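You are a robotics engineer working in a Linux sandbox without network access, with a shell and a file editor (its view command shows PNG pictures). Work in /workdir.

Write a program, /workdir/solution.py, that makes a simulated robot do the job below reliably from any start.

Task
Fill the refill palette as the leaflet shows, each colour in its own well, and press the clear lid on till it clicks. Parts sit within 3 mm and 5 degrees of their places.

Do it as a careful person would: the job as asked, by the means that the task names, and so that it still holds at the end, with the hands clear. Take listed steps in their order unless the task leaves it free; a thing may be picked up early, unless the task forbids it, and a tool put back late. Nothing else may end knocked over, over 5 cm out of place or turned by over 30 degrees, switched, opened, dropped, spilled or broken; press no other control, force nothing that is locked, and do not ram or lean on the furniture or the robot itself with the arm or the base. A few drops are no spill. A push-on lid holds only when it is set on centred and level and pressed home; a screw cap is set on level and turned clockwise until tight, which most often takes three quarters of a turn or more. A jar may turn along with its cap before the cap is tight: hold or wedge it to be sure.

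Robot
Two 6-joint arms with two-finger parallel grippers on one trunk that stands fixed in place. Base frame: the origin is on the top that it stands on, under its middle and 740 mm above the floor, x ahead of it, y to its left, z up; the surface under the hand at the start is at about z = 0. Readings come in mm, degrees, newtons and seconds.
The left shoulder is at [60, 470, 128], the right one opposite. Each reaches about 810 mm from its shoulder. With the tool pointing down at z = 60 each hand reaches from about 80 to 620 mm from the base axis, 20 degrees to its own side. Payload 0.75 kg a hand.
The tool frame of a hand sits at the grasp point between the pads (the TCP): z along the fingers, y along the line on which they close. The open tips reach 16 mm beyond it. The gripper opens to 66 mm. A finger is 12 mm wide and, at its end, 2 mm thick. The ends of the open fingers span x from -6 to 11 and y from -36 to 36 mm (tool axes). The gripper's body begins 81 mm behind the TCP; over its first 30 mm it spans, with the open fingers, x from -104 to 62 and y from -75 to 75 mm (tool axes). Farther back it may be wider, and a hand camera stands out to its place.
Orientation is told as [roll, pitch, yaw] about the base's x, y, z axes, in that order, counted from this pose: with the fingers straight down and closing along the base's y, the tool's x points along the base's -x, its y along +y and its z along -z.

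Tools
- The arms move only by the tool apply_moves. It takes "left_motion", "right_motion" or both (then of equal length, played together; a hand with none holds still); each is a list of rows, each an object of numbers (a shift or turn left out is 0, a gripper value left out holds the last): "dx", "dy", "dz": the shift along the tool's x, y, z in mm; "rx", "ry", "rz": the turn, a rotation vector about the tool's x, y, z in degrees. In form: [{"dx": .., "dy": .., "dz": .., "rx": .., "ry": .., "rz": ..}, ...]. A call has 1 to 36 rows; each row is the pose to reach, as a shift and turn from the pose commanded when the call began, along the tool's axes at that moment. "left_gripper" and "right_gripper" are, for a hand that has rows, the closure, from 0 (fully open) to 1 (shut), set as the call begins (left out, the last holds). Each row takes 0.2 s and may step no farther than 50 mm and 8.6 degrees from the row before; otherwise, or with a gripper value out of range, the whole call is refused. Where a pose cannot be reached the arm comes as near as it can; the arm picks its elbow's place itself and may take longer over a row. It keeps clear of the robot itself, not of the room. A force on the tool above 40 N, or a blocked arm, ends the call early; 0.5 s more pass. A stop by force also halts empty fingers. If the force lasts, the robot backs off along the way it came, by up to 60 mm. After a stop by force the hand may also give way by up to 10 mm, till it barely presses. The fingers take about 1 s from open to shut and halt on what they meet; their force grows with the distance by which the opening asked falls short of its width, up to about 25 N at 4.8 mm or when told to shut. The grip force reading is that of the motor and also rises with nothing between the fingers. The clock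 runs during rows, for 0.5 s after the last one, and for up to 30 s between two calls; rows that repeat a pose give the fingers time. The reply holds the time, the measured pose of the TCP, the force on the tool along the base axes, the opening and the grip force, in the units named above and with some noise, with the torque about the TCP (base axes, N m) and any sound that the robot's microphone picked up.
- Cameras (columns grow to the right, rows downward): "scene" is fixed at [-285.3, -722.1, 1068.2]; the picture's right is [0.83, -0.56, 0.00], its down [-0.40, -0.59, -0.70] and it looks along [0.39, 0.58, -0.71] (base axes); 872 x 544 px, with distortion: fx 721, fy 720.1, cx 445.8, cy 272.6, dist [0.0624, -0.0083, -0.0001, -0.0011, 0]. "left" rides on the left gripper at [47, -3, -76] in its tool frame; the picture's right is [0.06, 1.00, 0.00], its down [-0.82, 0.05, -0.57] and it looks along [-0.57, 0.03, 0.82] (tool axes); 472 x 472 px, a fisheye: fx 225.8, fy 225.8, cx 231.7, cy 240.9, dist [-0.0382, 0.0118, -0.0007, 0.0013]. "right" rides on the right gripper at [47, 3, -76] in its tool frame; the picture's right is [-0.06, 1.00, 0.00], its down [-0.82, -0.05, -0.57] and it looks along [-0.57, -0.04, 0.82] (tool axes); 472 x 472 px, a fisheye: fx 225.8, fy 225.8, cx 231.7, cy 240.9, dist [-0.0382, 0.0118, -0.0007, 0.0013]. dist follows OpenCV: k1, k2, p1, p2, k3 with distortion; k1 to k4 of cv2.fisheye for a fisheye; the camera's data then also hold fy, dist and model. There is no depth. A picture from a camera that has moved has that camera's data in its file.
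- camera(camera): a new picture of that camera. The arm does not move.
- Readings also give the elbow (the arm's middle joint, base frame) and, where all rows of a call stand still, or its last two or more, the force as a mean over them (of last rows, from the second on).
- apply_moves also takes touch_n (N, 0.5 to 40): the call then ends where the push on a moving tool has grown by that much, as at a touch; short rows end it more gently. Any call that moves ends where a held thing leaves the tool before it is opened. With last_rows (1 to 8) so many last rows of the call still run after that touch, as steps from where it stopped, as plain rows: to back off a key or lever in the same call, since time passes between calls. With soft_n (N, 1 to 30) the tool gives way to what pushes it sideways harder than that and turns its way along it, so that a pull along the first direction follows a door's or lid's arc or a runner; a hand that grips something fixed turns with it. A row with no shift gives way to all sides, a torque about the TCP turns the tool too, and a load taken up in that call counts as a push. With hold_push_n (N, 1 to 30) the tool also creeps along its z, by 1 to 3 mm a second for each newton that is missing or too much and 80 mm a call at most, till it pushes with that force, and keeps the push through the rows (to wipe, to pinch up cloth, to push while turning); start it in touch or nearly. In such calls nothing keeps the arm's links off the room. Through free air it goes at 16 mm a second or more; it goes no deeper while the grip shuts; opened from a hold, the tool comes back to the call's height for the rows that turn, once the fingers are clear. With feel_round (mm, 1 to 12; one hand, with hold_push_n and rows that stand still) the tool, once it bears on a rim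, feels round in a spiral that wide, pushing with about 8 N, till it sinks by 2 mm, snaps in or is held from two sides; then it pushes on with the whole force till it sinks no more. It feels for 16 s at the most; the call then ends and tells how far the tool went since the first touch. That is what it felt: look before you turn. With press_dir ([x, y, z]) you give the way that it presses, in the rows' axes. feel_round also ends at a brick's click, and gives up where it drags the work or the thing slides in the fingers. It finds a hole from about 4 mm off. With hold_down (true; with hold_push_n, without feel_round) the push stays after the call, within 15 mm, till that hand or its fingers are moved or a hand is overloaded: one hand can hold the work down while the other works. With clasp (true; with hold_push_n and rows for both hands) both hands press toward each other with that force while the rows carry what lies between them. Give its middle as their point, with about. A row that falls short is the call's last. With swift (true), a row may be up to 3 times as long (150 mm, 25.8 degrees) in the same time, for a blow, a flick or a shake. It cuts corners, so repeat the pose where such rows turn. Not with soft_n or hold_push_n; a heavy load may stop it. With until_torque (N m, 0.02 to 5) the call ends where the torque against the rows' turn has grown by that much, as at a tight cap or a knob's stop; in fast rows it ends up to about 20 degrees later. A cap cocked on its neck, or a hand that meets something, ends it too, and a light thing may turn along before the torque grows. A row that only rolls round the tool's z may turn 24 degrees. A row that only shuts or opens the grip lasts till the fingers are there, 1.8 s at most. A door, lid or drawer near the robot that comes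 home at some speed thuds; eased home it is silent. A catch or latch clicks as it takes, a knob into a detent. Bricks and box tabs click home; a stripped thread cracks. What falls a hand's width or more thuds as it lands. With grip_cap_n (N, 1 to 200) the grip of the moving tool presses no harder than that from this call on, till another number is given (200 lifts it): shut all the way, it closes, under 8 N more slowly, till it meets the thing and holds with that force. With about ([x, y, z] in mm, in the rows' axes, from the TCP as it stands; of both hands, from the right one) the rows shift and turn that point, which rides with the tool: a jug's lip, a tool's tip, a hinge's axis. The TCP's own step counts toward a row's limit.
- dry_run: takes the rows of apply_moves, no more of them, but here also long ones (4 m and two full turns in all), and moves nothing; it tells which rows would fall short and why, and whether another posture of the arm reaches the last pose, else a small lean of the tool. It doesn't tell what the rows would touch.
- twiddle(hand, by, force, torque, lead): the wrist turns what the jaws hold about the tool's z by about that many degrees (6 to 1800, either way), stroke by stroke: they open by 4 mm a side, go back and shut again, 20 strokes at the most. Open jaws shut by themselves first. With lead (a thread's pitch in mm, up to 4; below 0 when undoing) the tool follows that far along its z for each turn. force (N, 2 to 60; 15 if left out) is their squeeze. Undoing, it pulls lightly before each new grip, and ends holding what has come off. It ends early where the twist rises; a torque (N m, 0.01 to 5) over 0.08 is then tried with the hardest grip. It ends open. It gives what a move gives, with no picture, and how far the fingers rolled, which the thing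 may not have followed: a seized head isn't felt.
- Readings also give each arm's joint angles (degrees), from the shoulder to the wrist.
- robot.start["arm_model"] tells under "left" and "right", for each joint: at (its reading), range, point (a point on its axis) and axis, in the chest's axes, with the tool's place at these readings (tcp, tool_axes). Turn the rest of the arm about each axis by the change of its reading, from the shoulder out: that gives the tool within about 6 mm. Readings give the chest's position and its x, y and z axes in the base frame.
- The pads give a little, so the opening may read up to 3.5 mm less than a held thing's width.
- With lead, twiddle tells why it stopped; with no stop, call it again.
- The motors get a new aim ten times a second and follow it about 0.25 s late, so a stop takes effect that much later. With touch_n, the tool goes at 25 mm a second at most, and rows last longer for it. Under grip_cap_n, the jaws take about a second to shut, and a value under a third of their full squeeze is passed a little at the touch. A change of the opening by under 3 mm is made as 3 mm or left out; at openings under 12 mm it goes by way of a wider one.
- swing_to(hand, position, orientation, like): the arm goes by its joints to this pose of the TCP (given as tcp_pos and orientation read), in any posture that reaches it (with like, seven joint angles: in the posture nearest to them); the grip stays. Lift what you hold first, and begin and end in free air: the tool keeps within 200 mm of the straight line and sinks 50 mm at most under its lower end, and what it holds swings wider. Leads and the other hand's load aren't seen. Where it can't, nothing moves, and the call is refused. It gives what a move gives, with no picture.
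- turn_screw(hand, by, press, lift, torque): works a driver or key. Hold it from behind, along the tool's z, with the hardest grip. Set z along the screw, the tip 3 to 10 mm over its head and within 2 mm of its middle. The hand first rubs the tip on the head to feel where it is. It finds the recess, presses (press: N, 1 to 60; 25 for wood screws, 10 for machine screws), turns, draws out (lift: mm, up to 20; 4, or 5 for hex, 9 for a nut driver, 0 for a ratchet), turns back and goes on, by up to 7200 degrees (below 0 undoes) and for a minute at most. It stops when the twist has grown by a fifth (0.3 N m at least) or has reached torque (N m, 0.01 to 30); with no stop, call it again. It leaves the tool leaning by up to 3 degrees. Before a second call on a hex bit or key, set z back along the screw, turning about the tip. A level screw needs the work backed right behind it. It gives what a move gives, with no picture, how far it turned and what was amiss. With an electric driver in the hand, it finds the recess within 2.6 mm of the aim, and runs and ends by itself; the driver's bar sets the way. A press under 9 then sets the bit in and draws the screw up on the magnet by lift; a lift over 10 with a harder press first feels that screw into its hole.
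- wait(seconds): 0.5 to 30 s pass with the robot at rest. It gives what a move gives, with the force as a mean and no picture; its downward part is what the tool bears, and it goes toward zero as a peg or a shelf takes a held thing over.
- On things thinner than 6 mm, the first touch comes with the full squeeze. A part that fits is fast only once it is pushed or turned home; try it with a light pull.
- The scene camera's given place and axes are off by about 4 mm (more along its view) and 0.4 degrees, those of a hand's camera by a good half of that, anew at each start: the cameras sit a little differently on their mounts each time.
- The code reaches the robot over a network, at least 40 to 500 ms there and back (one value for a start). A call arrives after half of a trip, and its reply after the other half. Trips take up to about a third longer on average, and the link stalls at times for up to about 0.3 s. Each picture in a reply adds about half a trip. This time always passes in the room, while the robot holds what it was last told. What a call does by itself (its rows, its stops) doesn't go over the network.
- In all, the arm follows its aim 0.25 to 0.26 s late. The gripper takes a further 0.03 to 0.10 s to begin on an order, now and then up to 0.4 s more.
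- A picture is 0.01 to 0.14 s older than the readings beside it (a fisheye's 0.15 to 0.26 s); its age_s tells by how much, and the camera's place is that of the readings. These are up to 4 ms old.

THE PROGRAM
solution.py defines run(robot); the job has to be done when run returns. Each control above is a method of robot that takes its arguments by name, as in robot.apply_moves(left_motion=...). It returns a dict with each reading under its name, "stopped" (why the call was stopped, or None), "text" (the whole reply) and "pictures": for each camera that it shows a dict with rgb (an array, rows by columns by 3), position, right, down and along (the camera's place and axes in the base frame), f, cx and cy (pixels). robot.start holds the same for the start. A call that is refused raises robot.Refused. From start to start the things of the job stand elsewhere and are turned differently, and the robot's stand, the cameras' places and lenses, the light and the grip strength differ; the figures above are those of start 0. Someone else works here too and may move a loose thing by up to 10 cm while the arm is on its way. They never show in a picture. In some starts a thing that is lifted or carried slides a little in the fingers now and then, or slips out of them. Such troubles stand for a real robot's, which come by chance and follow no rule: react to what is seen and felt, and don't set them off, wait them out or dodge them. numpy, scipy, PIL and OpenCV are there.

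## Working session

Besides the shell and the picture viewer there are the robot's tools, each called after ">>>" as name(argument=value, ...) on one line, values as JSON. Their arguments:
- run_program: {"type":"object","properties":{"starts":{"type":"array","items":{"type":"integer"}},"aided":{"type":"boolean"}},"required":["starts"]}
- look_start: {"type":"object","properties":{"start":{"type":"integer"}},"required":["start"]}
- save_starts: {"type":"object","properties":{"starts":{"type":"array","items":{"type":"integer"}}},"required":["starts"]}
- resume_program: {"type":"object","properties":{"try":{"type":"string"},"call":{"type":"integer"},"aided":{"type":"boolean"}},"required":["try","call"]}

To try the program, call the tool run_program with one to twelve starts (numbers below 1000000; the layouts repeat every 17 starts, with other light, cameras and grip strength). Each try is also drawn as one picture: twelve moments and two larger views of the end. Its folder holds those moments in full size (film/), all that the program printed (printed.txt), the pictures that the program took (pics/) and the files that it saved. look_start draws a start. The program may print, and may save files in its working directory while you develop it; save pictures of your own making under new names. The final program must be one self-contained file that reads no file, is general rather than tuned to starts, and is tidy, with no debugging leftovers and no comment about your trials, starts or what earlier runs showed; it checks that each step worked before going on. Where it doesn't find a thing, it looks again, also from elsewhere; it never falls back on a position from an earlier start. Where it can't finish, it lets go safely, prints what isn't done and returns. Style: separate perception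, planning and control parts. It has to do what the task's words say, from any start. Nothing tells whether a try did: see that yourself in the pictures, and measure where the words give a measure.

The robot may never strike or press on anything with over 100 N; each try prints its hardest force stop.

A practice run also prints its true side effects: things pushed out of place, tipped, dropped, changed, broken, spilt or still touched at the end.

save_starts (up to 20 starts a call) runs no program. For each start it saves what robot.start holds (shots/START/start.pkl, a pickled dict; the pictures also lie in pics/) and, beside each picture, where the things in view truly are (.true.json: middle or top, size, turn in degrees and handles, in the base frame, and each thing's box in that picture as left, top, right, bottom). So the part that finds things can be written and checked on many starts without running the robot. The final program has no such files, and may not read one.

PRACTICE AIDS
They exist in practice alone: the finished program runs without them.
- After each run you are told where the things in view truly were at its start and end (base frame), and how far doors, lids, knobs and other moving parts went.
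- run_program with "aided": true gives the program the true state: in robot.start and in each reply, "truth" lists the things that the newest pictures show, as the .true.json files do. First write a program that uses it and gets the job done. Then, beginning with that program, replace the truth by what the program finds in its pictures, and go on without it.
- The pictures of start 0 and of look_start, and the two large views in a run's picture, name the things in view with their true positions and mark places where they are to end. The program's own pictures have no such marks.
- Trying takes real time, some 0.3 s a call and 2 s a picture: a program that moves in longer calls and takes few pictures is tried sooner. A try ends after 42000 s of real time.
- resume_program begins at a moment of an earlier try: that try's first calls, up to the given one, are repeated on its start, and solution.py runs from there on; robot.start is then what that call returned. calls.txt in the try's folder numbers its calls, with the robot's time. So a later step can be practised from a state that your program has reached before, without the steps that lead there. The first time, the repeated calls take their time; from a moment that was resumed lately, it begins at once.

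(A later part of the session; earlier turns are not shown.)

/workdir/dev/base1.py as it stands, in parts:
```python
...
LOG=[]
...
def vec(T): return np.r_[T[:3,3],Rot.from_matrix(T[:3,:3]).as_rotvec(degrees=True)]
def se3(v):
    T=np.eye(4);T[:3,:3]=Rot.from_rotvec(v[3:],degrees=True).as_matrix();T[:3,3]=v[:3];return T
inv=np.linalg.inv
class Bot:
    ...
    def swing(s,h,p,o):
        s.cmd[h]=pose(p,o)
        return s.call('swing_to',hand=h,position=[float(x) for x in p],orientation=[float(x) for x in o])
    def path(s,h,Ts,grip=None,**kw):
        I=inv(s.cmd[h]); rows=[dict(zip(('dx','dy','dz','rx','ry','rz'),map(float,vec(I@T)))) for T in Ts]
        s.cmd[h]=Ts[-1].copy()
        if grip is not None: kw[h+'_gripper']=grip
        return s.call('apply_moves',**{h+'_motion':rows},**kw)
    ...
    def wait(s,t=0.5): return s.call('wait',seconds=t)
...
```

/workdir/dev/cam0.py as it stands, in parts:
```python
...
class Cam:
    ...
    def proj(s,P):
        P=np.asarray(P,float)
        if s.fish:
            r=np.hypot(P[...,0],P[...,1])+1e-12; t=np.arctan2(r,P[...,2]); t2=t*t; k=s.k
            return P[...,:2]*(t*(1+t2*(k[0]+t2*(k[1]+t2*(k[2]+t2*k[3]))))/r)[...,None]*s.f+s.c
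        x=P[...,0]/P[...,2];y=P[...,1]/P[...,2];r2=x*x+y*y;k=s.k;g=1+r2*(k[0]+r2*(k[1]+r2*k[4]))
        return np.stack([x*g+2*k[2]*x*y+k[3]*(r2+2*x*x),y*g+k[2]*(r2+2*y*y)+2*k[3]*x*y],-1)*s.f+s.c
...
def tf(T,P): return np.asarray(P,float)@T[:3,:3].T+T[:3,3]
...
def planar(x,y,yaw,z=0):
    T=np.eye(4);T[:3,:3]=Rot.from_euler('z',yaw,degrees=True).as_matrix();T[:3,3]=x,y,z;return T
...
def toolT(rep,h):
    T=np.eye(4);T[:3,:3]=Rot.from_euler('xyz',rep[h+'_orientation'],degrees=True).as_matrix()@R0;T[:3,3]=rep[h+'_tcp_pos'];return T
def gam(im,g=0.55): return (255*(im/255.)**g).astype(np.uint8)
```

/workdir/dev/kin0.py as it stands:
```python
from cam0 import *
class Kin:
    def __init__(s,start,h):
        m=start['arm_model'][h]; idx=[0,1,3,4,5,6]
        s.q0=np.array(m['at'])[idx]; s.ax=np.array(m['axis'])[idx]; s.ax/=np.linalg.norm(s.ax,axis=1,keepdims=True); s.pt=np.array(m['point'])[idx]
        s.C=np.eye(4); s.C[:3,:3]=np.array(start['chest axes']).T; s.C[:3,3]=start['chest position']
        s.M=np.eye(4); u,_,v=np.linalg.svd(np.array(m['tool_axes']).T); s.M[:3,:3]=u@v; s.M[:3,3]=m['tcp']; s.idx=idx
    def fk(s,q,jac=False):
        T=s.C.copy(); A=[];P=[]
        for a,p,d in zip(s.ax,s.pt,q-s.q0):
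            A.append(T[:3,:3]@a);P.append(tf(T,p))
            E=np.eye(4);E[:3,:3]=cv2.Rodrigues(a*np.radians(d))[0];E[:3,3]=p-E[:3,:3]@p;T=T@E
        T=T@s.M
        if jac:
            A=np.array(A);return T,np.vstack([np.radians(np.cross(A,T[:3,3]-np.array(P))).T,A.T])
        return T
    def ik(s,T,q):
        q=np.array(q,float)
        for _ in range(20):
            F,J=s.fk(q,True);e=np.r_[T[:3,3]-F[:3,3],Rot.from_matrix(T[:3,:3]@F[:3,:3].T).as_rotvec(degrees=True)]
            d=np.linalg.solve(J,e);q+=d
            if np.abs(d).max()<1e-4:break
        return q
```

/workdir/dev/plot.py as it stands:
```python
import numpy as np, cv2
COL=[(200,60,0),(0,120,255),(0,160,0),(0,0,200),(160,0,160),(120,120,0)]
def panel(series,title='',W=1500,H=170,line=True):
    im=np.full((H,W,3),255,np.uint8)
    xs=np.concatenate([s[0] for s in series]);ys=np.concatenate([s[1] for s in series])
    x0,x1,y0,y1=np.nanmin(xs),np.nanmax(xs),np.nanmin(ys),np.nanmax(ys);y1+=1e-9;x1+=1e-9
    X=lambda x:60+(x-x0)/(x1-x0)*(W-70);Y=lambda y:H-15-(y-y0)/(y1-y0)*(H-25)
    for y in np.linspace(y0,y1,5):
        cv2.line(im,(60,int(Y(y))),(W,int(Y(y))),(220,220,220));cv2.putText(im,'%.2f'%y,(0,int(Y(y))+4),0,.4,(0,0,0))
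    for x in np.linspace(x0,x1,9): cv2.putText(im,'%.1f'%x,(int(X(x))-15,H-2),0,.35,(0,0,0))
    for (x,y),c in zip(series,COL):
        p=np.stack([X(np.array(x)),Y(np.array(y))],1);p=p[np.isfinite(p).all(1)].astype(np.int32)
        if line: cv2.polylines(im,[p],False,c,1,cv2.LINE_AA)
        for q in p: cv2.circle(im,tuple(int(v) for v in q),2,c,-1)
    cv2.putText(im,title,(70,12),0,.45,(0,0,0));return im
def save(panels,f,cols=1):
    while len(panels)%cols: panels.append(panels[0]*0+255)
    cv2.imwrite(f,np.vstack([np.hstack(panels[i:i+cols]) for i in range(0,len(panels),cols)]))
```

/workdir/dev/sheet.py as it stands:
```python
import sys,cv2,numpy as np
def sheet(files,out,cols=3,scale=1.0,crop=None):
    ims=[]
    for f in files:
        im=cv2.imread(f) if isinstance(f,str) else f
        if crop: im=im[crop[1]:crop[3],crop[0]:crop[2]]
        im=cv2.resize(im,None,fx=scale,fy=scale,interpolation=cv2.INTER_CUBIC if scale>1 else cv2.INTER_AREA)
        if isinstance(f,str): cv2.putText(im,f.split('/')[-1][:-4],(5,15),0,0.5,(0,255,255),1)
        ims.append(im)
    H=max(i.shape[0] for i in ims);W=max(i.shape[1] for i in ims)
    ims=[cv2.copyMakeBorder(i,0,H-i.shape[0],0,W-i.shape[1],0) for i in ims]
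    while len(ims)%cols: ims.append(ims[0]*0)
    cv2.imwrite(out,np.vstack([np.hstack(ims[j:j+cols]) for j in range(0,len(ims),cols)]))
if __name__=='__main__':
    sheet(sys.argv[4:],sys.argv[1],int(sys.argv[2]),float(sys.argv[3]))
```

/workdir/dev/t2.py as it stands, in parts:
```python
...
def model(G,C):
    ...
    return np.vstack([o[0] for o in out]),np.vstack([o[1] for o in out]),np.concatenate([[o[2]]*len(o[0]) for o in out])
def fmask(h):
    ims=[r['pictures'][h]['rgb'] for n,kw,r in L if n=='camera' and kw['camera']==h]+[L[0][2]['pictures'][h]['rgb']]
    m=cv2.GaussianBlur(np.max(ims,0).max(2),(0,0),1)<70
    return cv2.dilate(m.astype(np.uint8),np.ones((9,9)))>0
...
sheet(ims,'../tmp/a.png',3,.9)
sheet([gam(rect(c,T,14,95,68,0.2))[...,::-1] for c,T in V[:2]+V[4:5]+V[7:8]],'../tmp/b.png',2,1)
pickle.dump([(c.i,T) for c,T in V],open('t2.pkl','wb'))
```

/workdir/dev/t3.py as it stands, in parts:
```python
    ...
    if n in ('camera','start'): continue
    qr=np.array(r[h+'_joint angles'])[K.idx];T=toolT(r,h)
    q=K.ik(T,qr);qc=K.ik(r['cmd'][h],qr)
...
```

View /workdir/tmp/a.png

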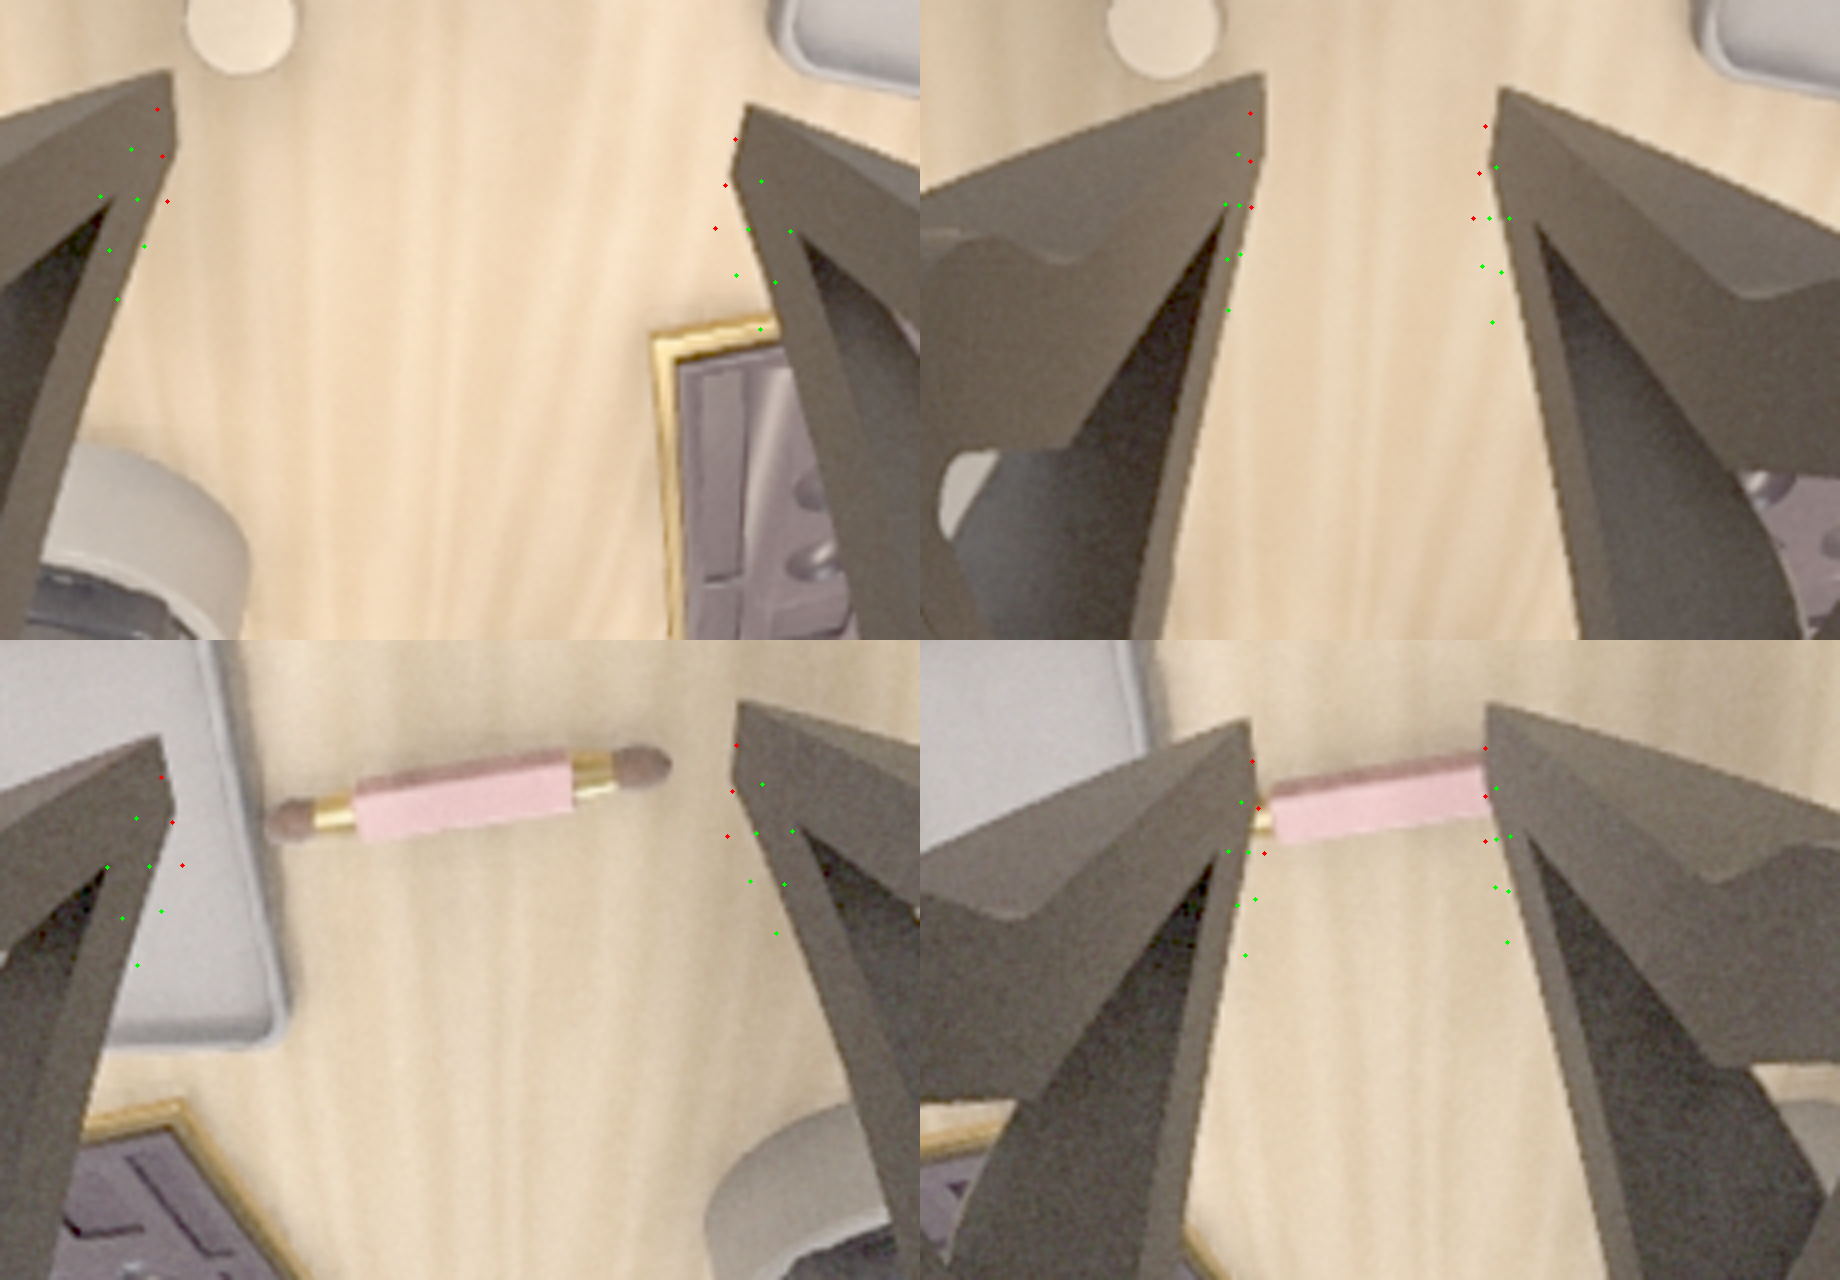

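```bash
cd /workdir/dev; cat > t5.py <<'EOF'
from kin0 import *
from sheet import sheet
np.set_printoptions(precision=2,suppress=True,linewidth=200)
V=[]
for s in range(17):
    st=pickle.load(open(f'../shots/{s}/start.pkl','rb'))
    for h in ('left','right'):
        c=Cam(st['pictures'][h]);V.append((c,inv(toolT(st,h))@c.T,st[h+'_opening'],2*s+(h=='right')))
        if s<3: print(s,h,vec(V[-1][1]),c.f,c.c)
L=pickle.load(open('../runs/004_start1/log.pkl','rb'))
for i,(n,kw,r) in enumerate(L[:30]):
    if n=='camera':
        h=kw['camera'];c=Cam(r['pictures'][h]);o=last[h+'_opening']
        if o>5: V.append((c,V[2+(h=='right')][1],o,2+(h=='right')))
    else: last=r
for c,*_ in V: c.img=cv2.GaussianBlur(c.rgb.astype(np.float32).mean(2),(0,0),0.6)
# D -> A -> B -> C ; y is outward offset from the inner face
X=np.array([13,14,-10, 11,0.5,16, 11,0,16, 1.5,0,16, -7,0,-20.])
def pts(X,o):
    D,A2,A,B,C=X.reshape(5,3);P=[];N=[]
    for s in (-1,1):
        for p,q,n in ((D,A2,12),(A,B,8),(B,C,14)):
            t=np.linspace(.15,.85,n)[:,None];w=(p+(q-p)*t+[0,o/2,0])*[1,s,1];P.append(w);N.append(np.tile((q-p)*[1,s,1]*s/np.linalg.norm(q-p),(n,1)))
    return np.vstack(P),np.vstack(N)
def measure(c,T,p,t,rng):
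    u=c.proj(tf(T,p));d=c.proj(tf(T,p+t*0.1))-u;d/=np.linalg.norm(d,axis=1,keepdims=True);nn=np.stack([-d[:,1],d[:,0]],1)
    s=np.arange(-rng-1,rng+1.01,0.25);prof=0
    for o in (-1,0,1):
        q=u[:,None]+nn[:,None]*s[None,:,None]+d[:,None]*o
        prof=prof+map_coordinates(c.img,[q[...,1],q[...,0]],order=1,mode='nearest')/3
    sc=prof[:,4:]-prof[:,:-4];s=s[2:-2]
    j=np.clip(sc.argmax(1),1,len(s)-2);i=np.arange(len(j));a,b,cc=sc[i,j-1],sc[i,j],sc[i,j+1]
    off=s[j]+0.25*np.clip(0.5*(a-cc)/(a-2*b+cc-1e-9),-1,1)
    return u+nn*off[:,None],nn,(b>10)&(abs(off)<rng)
M=np.zeros((34,6));bias=0
free=[0,1,3,4,6,8,9,11,12,13]
from scipy.sparse import lil_matrix
for rng in (10,6,3,2):
    ms=[measure(c,inv(se3(M[k])@T),*pts(X,o),rng) for c,T,o,k in V]
    def unpack(x):
        Y=X.copy();Y[free]=x[:10];Y[5]=Y[8];return Y,x[10],x[11:].reshape(34,6)
    def f(x):
        Y,b,M=unpack(x);out=[]
        for (c,T,o,k),(e,nn,ok) in zip(V,ms):
            Tm=T.copy();Tm[:3,:3]=se3(M[k])[:3,:3]@T[:3,:3];Tm[:3,3]+=M[k,:3]
            out.append((((c.proj(tf(inv(Tm),pts(Y,o)[0]))-e)*nn).sum(1)+b)[ok])
        return np.concatenate(out+[(M*[.2,.2,.2,1.2,1.2,1.2]).ravel()*.5])
    x0=np.r_[X[free],bias,(M if rng==10 else M2).ravel()]
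    S=lil_matrix((len(f(x0)),len(x0)),dtype=int);r=0
    for (c,T,o,k),(e,nn,ok) in zip(V,ms):
        S[r:r+ok.sum(),:11]=1;S[r:r+ok.sum(),11+6*k:17+6*k]=1;r+=ok.sum()
    for j in range(204):S[r+j,11+j]=1
    s=least_squares(f,x0,loss='soft_l1',f_scale=.3,jac_sparsity=S,max_nfev=60)
    X,bias,M2=unpack(s.x)
    for c,T,o,k in V:
        Tm=T.copy();Tm[:3,:3]=se3(M2[k])[:3,:3]@T[:3,:3];Tm[:3,3]+=M2[k,:3];M[k]=vec(Tm@inv(T))
    print(X.reshape(5,3).tolist(),bias,np.median(abs(s.fun)),len(s.fun))
print(M2[:6],M2.mean(0),M2.std(0))
ims=[]
for c,T,o,k in V[:4]+V[36:38]:
    im=cv2.resize(gam(c.rgb,.45)[150:350,80:390,::-1],None,fx=3,fy=3,interpolation=cv2.INTER_CUBIC);ims.append(im)
    for u in (c.proj(tf(inv(se3(M[k])@T),pts(X,o)[0]))-[80,150]+.5)*3: cv2.circle(im,(int(u[0]),int(u[1])),1,(0,0,255),-1)
sheet(ims,'../tmp/a.png',2,1)
EOF
time python3 t5.py
```

```text
0 left [ 47.58  -2.81 -74.22 -28.18 -26.4   83.73] [225.8 225.8] [231.7 240.9]
0 right [ 47.27   2.73 -75.37 -26.93 -28.52  90.28] [225.8 225.8] [231.7 240.9]
1 left [ 46.31  -2.81 -74.36 -28.04 -26.49  83.75] [225.8 225.8] [231.7 240.9]
1 right [ 46.95   3.1  -75.25 -26.82 -28.58  90.24] [225.8 225.8] [231.7 240.9]
2 left [ 46.92  -2.46 -74.64 -28.04 -26.39  83.62] [225.8 225.8] [231.7 240.9]
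2 right [ 47.01   2.99 -75.52 -26.86 -28.43  90.2 ] [225.8 225.8] [231.7 240.9]
[[14.326274058645092, 14.1027918061478, -10.0], [8.878846154791303, 1.5909102954966374, 17.536549120864592], [2.82464816202208, 0.0, 17.536549120864592], [-1.0032081892566762, 0.0, 17.651889486590925], [-13.643781415010139, 3.1141576113084724, -20.0]] 0.12070623433553739 0.10151022528082487 3000
[[14.285280769378778, 13.451573930108626, -10.0], [8.488290645731555, 2.4472487505971348, 17.58432468586329], [3.824640073187995, 0.0, 17.58432468586329], [-1.1275753819207996, 0.0, 17.44564640639719], [-14.832263539077625, 3.80689323510819, -20.0]] 0.09862417629242873 0.0896665961880618 3085
[[13.943146663199583, 13.444701252013735, -10.0], [8.230505551784194, 2.313168171271405, 17.438697505376407], [9.043418062086534, 0.0, 17.438697505376407], [-1.33748649481486, 0.0, 17.256147085722965], [-15.03233948942884, 3.8124801422830252, -20.0]] 0.13428419238542244 0.0855986191577339 3065
[[14.0386792688169, 13.484196038616341, -10.0], [8.349724122295958, 2.3814059432365693, 17.36778226321449], [10.861706555621616, 0.0, 17.36778226321449], [-1.2518778879509507, 0.0, 17.37446585303787], [-14.89900395811486, 3.77612437824135, -20.0]] 0.10352283295810882 0.08801742125543184 3057
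[[ 1.13 -0.18  1.5   0.09  0.2  -0.34]
 [ 3.13  0.56 -4.72  0.3   0.49  0.23]
 [-0.1  -2.04 -1.48 -0.52 -0.1  -0.32]
 [-2.38 -0.83 -0.62 -0.22  0.21  0.09]
 [ 0.49 -1.63 -1.2  -0.06 -0.25 -0.04]
 [-0.56  1.04 -1.87  0.26  0.06  0.08]] [ 0.04  0.22  0.13 -0.11  0.   -0.05] [1.87 1.26 2.71 0.27 0.17 0.21]
real	0m28.761s
user	0m28.673s
sys	0m0.276s
```

View /workdir/tmp/a.png

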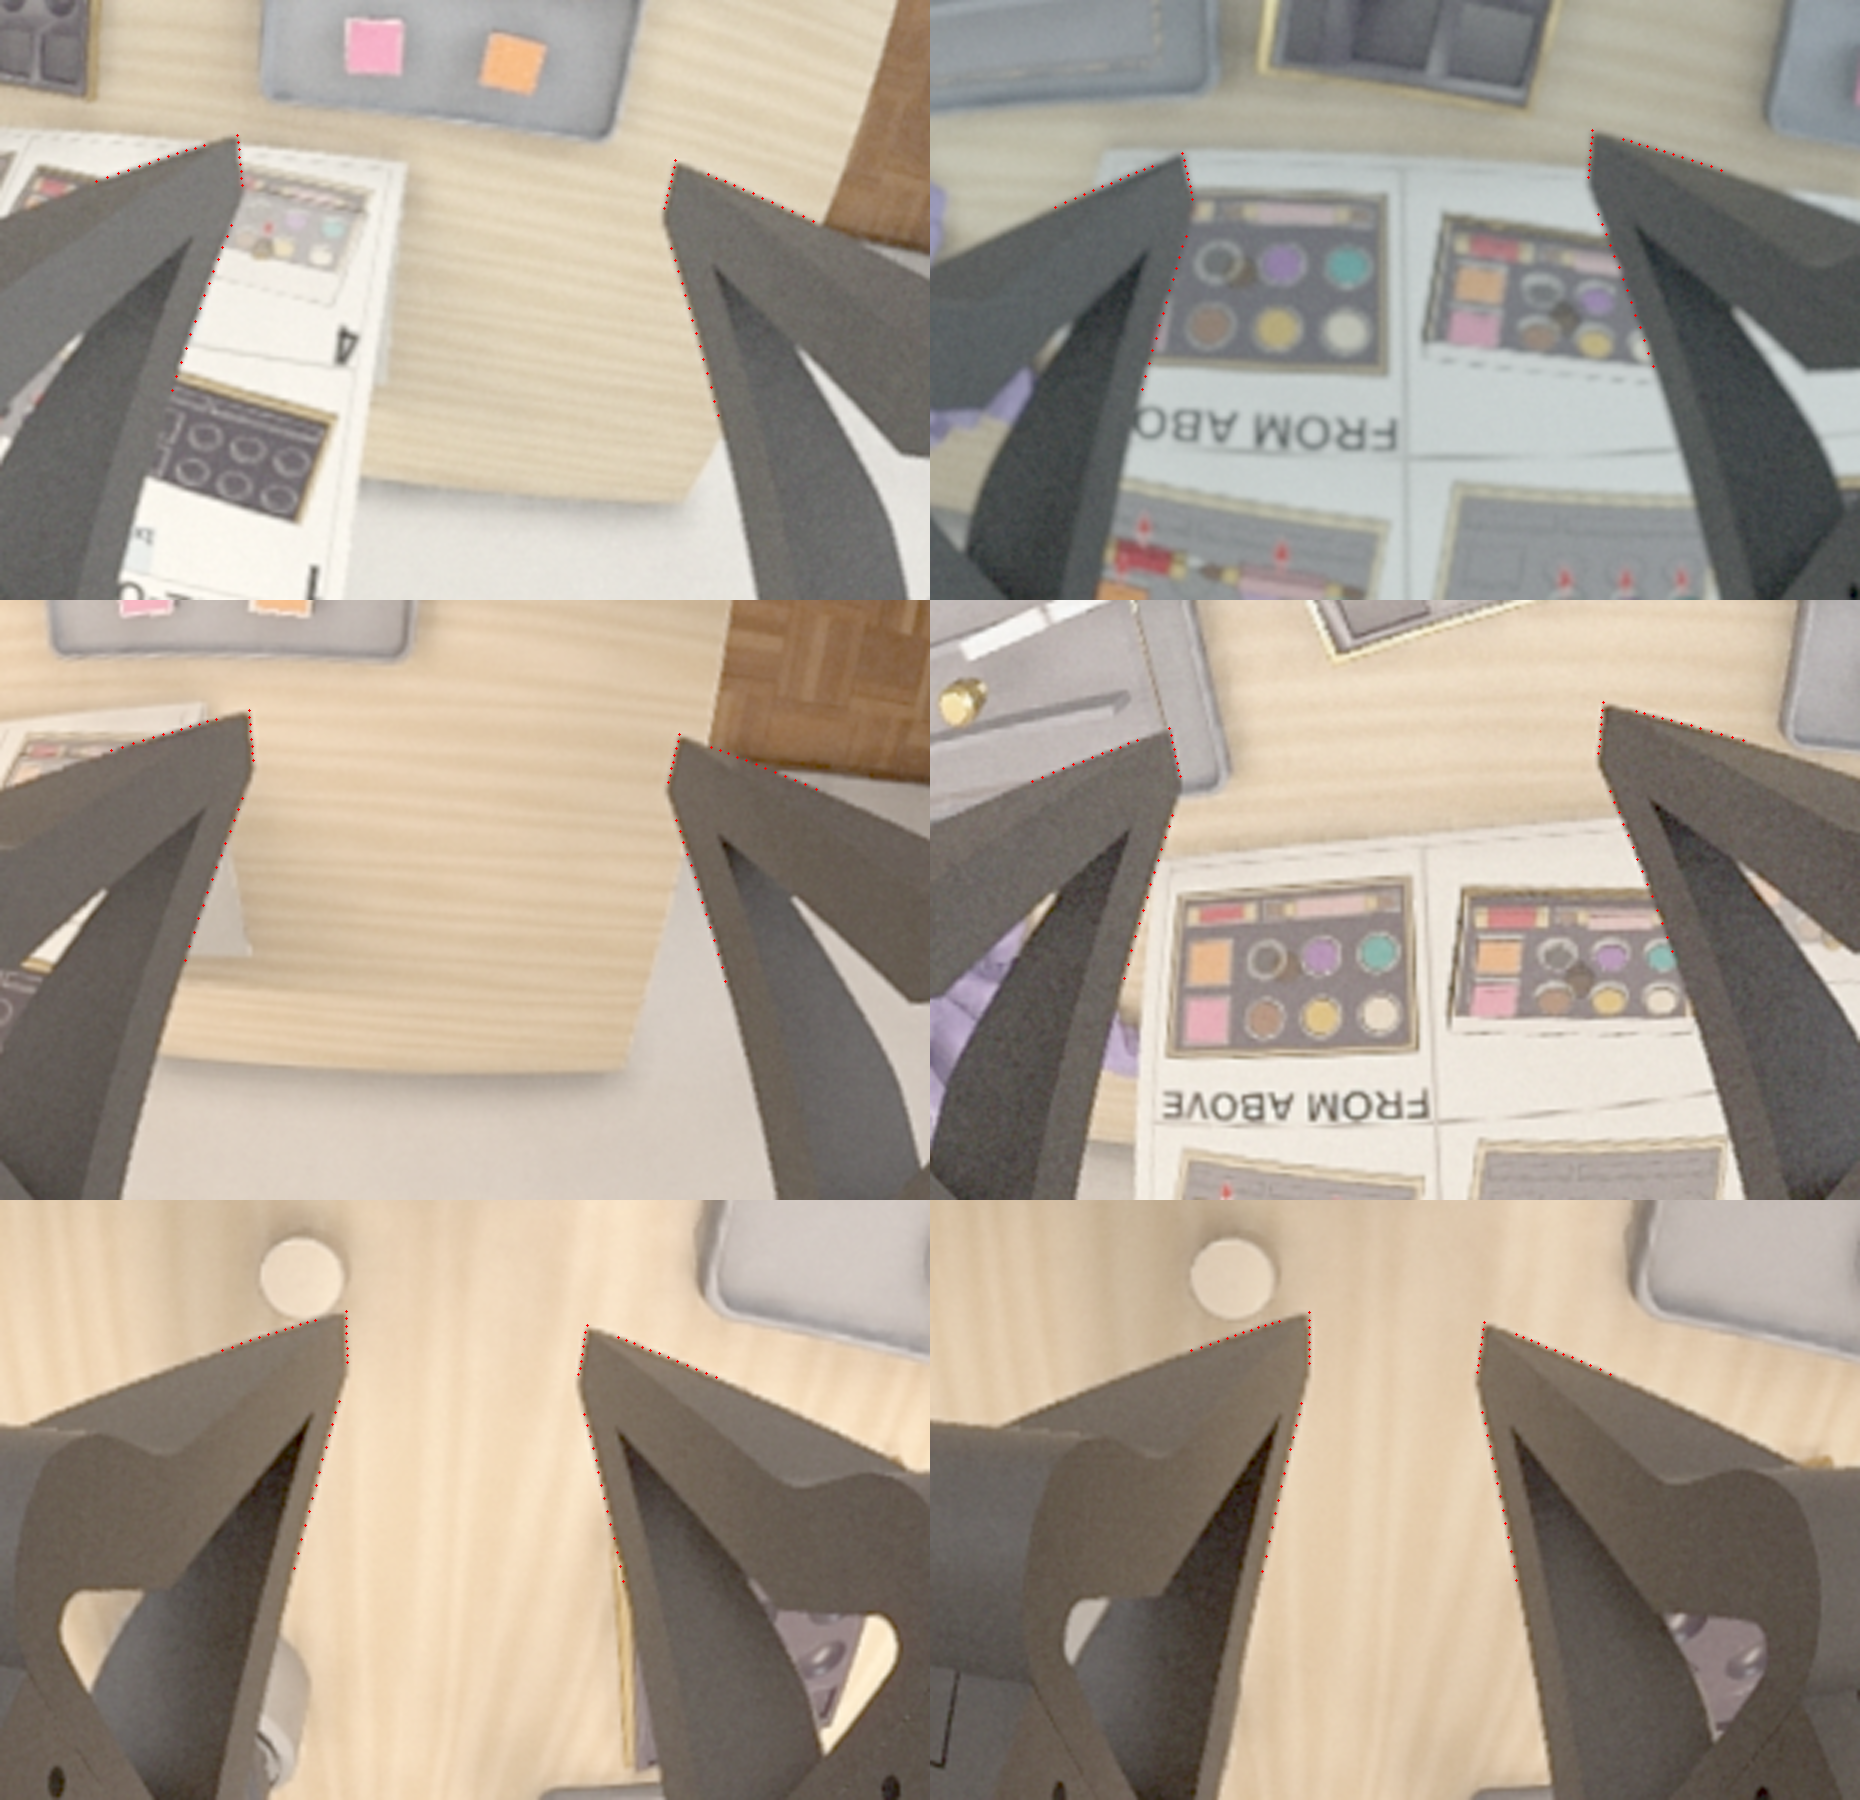

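```bash
mkdir -p /workdir/src; cd /workdir/src; cat > p0_geometry.py <<'EOF'
"""Fill the refill palette as its leaflet shows and press the clear lid on.

Parts: geometry and the shapes of the things, perception, planning, control, and the job itself.
Lengths are in mm and angles in degrees; poses are 4 x 4 matrices.
"""
from dataclasses import dataclass

import cv2
import numpy as np
from scipy.ndimage import map_coordinates
from scipy.optimize import least_squares, linear_sum_assignment
from scipy.spatial.transform import Rotation

# ======================================================================================
# Geometry
# ======================================================================================

TOOL_DOWN = np.diag([-1.0, 1.0, -1.0])


def pose(position=(0.0, 0.0, 0.0), rotation=np.eye(3)):
    matrix = np.eye(4)
    matrix[:3, :3] = rotation
    matrix[:3, 3] = position
    return matrix


def turn(rotvec):
    return cv2.Rodrigues(np.radians(np.asarray(rotvec, float)))[0]


def turn_vector(rotation):
    return Rotation.from_matrix(rotation).as_rotvec(degrees=True)


def from_vector(v):
    return pose(v[:3], turn(v[3:]))


def to_vector(matrix):
    return np.r_[matrix[:3, 3], turn_vector(matrix[:3, :3])]


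def invert(matrix):
    return pose(-matrix[:3, :3].T @ matrix[:3, 3], matrix[:3, :3].T)


def apply(matrix, points):
    return np.asarray(points, float) @ matrix[:3, :3].T + matrix[:3, 3]


def flat_pose(x, y, z=0.0, yaw=0.0):
    return pose((x, y, z), turn((0.0, 0.0, yaw)))


def down_pose(x, y, z, yaw):
    """Tool pose with the fingers straight down."""
    return pose((x, y, z), turn((0.0, 0.0, yaw)) @ TOOL_DOWN)


def raised(matrix, height):
    return pose((0.0, 0.0, height)) @ matrix


def yaw_of(matrix):
    return float(np.degrees(np.arctan2(-matrix[0, 1], matrix[1, 1])))


def tilt_of(matrix):
    return float(np.degrees(np.arccos(min(1.0, abs(matrix[2, 2])))))


def wrap(angle, period=360.0):
    return (angle + period / 2) % period - period / 2


def unit(vectors):
    return vectors / (np.linalg.norm(vectors, axis=-1, keepdims=True) + 1e-12)


def pose_change(after, before):
    """Shift of the origin and turn, both along the base axes."""
    return np.r_[after[:3, 3] - before[:3, 3], turn_vector(after[:3, :3] @ before[:3, :3].T)]


def changed(matrix, change):
    return pose(matrix[:3, 3] + change[:3], turn(change[3:]) @ matrix[:3, :3])


def nearest_rotation(columns):
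    u, _, vt = np.linalg.svd(np.array(columns, float).T)
    return u @ vt


EOF
cd ../dev; cat > t6.py <<'EOF'
# refit the palette geometry on good views, then track through the small-step run
from kin0 import *
import plot
from sheet import sheet
np.set_printoptions(precision=2,suppress=True,linewidth=200)
src=open('t2.py').read()
exec(src[src.index("names="):src.index("def fmask")])
exec(src[src.index("def measure"):src.index("V=[]")])
G=dict(a=84.75,b=57.7,hb=6,r=14.2,x0=-65,x1=-25,x2=15,y0=36,y1=-7,sx=59,sy0=35.5,sy1=-7,sh=17.2,ly=-44,lh=7.2,l0=-80.2,l1=18.2,g0=23.8,g1=80.2)
L=pickle.load(open('../runs/004_start1/log.pkl','rb'))
h='left';K=Kin(L[0][2],h)
mount=inv(toolT(L[0][2],h))@Cam(L[0][2]['pictures'][h]).T
mount[:3,3]+=[-.1,-2.04,-1.48];mount[:3,:3]=se3(np.r_[0,0,0,-.52,-.1,-.32])[:3,:3]@mount[:3,:3]
def fm(c,o):
    m=np.zeros((472,472),np.uint8)
    for s in (-1,1):
        P=np.array([[11,-1,19],[-3,-1,19],[-26,3,-45],[20,70,-45],[26,40,-20],[15,13,-10]])
        P=(P+[0,o/2,0])*[1,s,1];P=np.vstack([np.linspace(P[i],P[(i+1)%6],8) for i in range(6)])
        cv2.fillPoly(m,[c.proj(tf(inv(mount),P)).astype(np.int32)],1)
    Y,X=np.mgrid[:472,:472];m[np.hypot(X-c.c[0],Y-c.c[1])>232]=1;m[400:]=1
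    return m>0
P=planar(252,33,-76);D=[];E=np.eye(4);ims=[]
for i,(n,kw,r) in enumerate(L):
    if n!='camera': last=r;continue
    if i<33: continue
    c=Cam(r['pictures'][h]);c.img=cv2.GaussianBlur(c.rgb.astype(np.float32),(0,0),0.6);M=fm(c,33)
    Tr=toolT(last,h);T=inv(Tr@E@mount)@P
    for rng in ((25,15,8,4,3,2) if not D else (5,3,2,2)):
        e,nn,ok,k=measure(c,T,G,rng,M);p,_,_=model(G,inv(T)[:3,3])
        f=lambda v:np.r_[((c.proj(tf(se3(v)@T,p))-e)*nn).sum(1)[ok],v*0.05]
        s=least_squares(f,np.zeros(6),loss='cauchy',f_scale=max(.5,rng/4));T=se3(s.x)@T
    Tt=P@inv(T)@inv(mount);E=inv(Tr)@Tt
    q=K.ik(Tr,np.array(last[h+'_joint angles'])[K.idx]);qt=K.ik(Tt,q)
    D.append(np.r_[i,Tt[:3,3]-Tr[:3,3],qt-q,q,Tt[2,3],np.median(abs(s.fun)),ok.sum()])
    if len(D)%12==1:
        im=gam(c.rgb)[...,::-1].copy();im[M]//=2
        for a in c.proj(tf(T,p))[ok]: cv2.circle(im,tuple(int(x) for x in a+.5),1,(0,255,0),-1)
        ims.append(im)
D=np.array(D);print(D[:6]);print(D[:,-3:].T)
ps=[plot.panel([(D[:,0],D[:,1+j])],'true-read '+'xyz'[j],W=900,H=140) for j in range(3)]+[plot.panel([(D[:,0],D[:,-3])],'true z',W=900,H=140)]
for j in range(6): ps+=[plot.panel([(D[:,0],D[:,4+j])],'true-read J%d'%(j+1),W=900,H=140),plot.panel([(D[:,0],D[:,10+j])],'J%d'%(j+1),W=900,H=140)]
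plot.save(ps,'../tmp/a.png',2);sheet(ims,'../tmp/b.png',4,1)
EOF
time python3 t6.py
```

```text
[[ 34.     0.8    4.2    3.26  -0.5   -0.38   0.     0.51   1.17  -2.04  66.28  29.59  83.26   0.08  68.47  21.09  46.46   0.2  327.  ]
 [ 35.     0.96   3.24   1.65  -0.43  -0.13  -0.11   0.42   0.97  -1.95  66.28  29.59  83.26   0.08  68.47  21.09  44.85   0.23 326.  ]
 [ 37.     1.15   3.2    1.74  -0.48  -0.08  -0.21   0.5    1.07  -2.11  66.32  29.59  83.29   0.01  68.25  21.27  44.74   0.21 326.  ]
 [ 39.     1.15   3.14   1.73  -0.47  -0.08  -0.21   0.47   1.06  -2.1   66.32  29.63  83.22   0.01  68.28  21.27  44.73   0.23 323.  ]
 [ 41.     1.13   3.29   1.82  -0.49  -0.14  -0.12   0.51   0.98  -2.15  66.33  29.74  83.06   0.01  68.33  21.27  44.72   0.22 327.  ]
 [ 47.     1.15   3.15   1.63  -0.44  -0.06  -0.22   0.4    1.06  -2.02  66.03  29.85  82.67   0.03  68.39  21.07  45.43   0.24 333.  ]]
[[ 46.46  44.85  44.74  44.73  44.72  45.43  44.82  44.55  42.41  40.31  39.58  40.2   42.3   39.92  36.81  38.96  43.1   44.87  44.26  42.58  37.74  40.28  48.29  48.92  45.39  41.17  32.17  33.56
   37.19  33.9   43.62  35.63  32.8   49.14  34.65  44.79  32.15  36.78  42.73]
 [  0.2    0.23   0.21   0.23   0.22   0.24   0.23   0.22   0.25   0.24   0.28   0.26   0.24   0.22   0.27   0.25   0.22   0.24   0.22   0.22   0.21   0.24   0.2    0.22   0.23   0.23   0.25   0.25
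    0.24   0.25   0.24   0.26   0.27   0.22   0.25   0.25   0.27   0.25   0.23]
 [327.   326.   326.   323.   327.   333.   334.   333.   330.   316.   312.   316.   329.   316.   309.   315.   320.   337.   307.   305.   293.   314.   328.   342.   337.   300.   282.   287.
  292.   280.   317.   305.   283.   331.   283.   330.   302.   309.   323.  ]]
real	0m2.672s
user	0m2.622s
sys	0m0.197s
```

View /workdir/tmp/a.png

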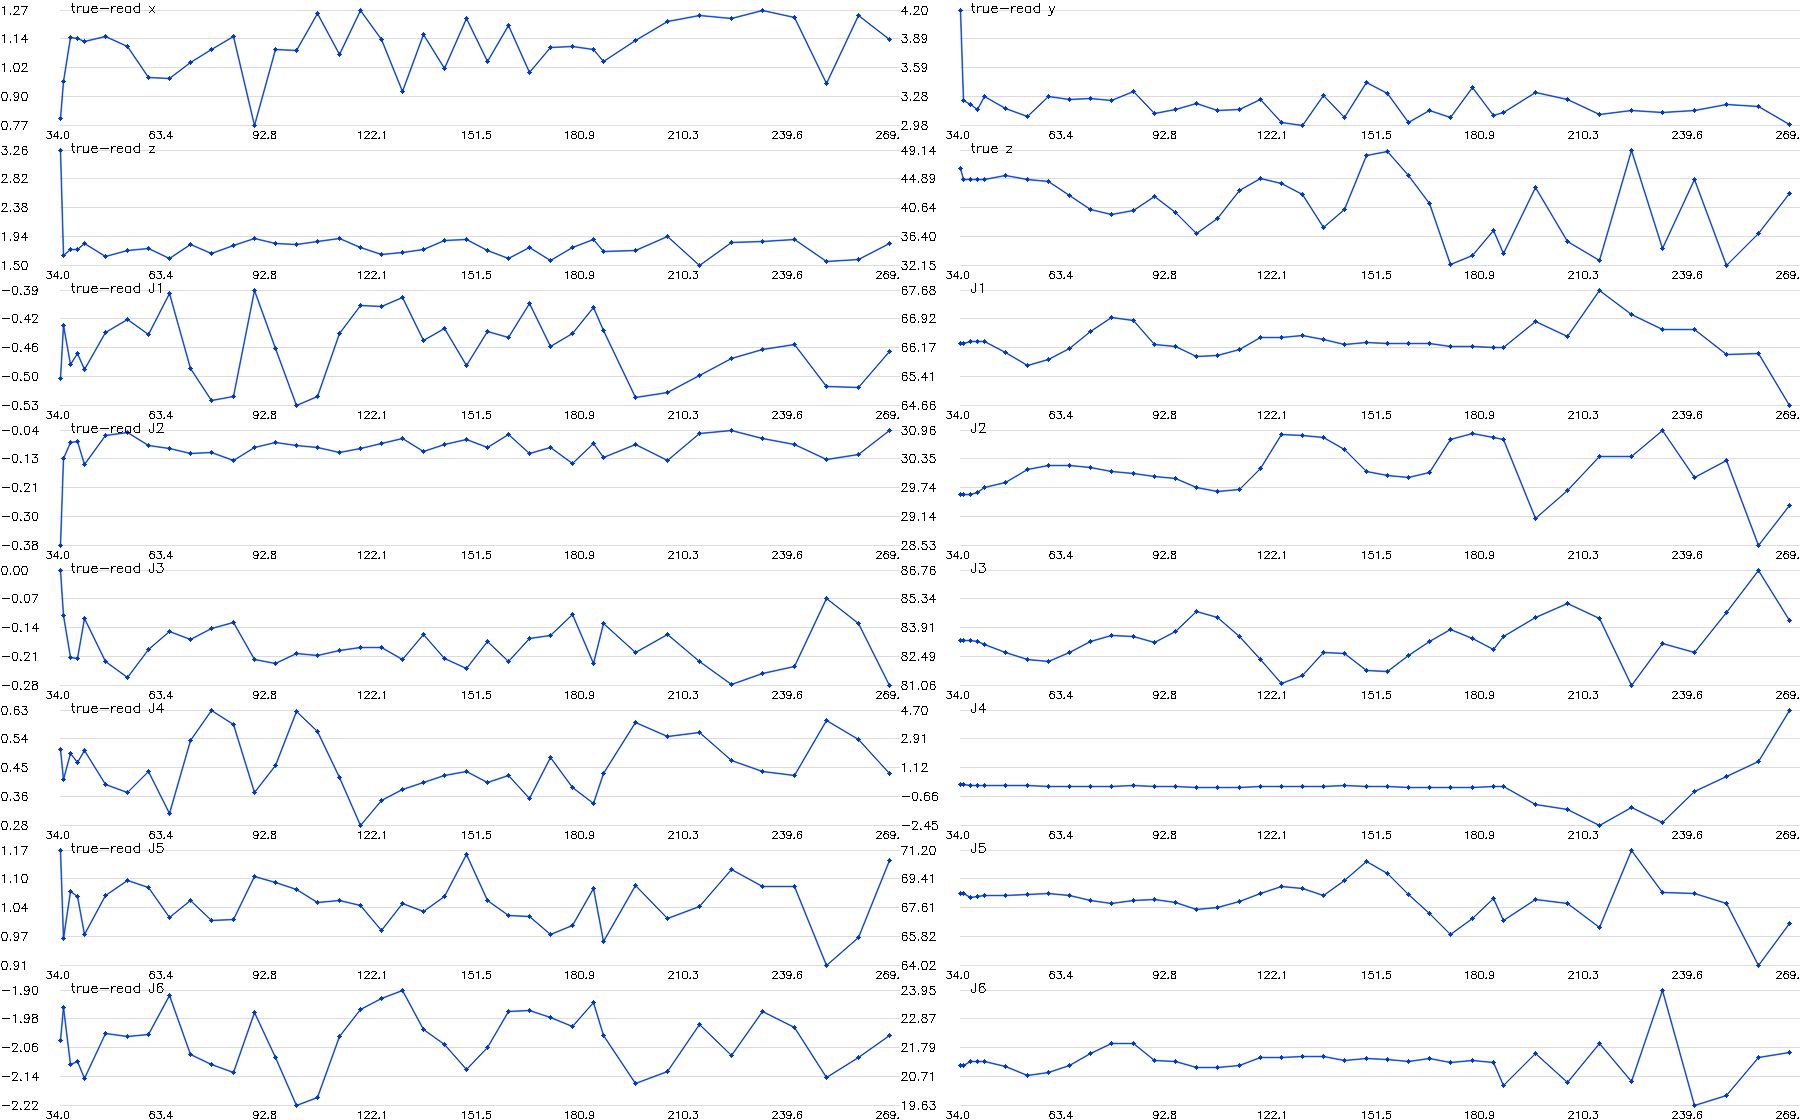

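View /workdir/tmp/b.png

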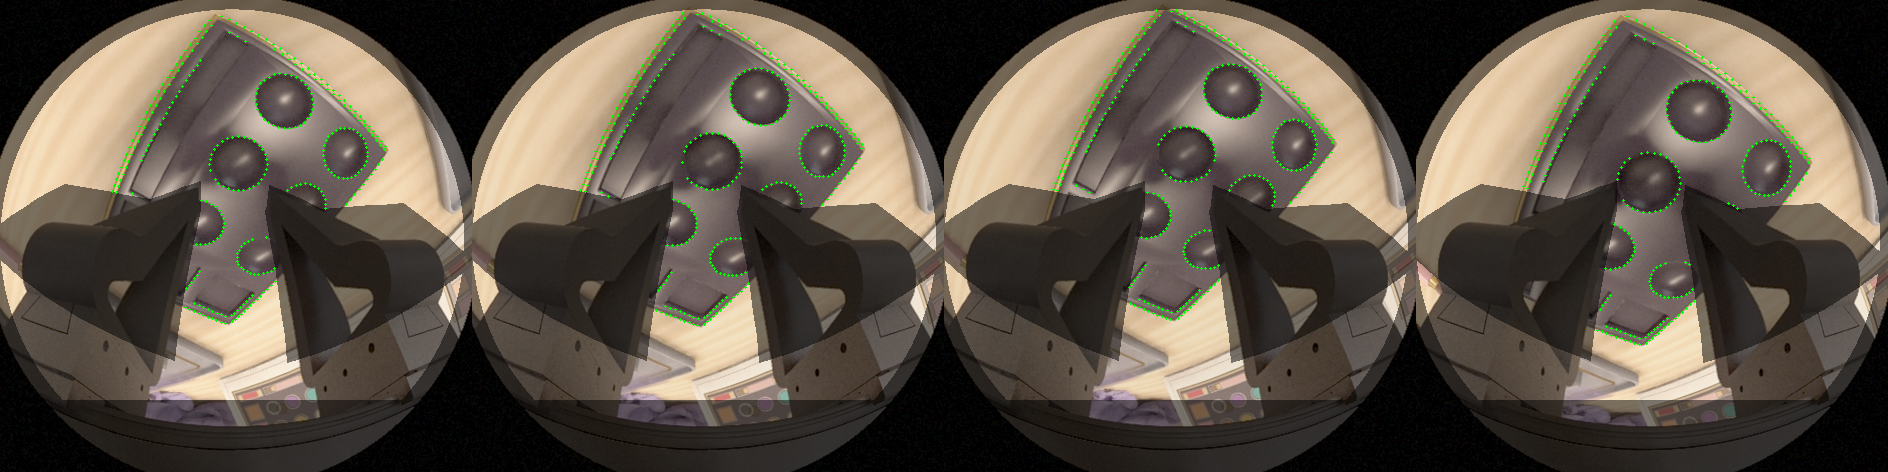

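```bash
cd /workdir/dev; cat base1.py > ../solution.py; cat >> ../solution.py <<'EOF'
import cv2
def tf(T,P): return np.asarray(P,float)@T[:3,:3].T+T[:3,3]
EOF
tail -n +2 kin0.py >> ../solution.py; cat >> ../solution.py <<'EOF'
def run(robot):
    b=Bot(robot); rng=np.random.default_rng(0)
    try:
        b.swing('right',[250,-350,200],[0,0,0])
        for h,p,yaw in (('left',[252,33,90],-45),('right',[252,33,90],45)):
            K=Kin(robot.start,h)
            Q=lambda: K.ik(b.pose(h),np.array(b.last[h+'_joint angles'])[K.idx])
            b.swing(h,p,[0,0,yaw]); b.wait()
            q0=Q(); mid=np.array([0,-1.0,-.5,0,0,0]); d=np.array([.3,.8,.6,.3,.3,.3])
            for i in range(70):
                q=Q(); u=rng.uniform(-2.2,2.2,6)*d+mid-0.3*(q-q0)
                b.path(h,[K.fk(q+u)]); LOG[-1][2]['tag']=('step',h); b.wait()
            for i in range(70):
                q=Q(); u=rng.uniform(-3,3,6)*d-0.3*(q-q0)
                b.path(h,[K.fk(q+mid+u)]*2+[K.fk(q+mid)]); LOG[-1][2]['tag']=('pulse',h,u)
            for i in range(30):
                q=q0+mid+rng.normal(size=6)*d*1.5
                A=np.linspace(1.7,0.5,8)*(-1)**np.arange(8)
                b.path(h,[K.fk(q+a*d) for a in np.repeat(A,2)]+[K.fk(q)]); LOG[-1][2]['tag']=('dither',h)
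            b.swing(h,[250,350 if h=='left' else -350,200],[0,0,0])
    finally:
        b.save()
EOF
```

```text
(no output)
```

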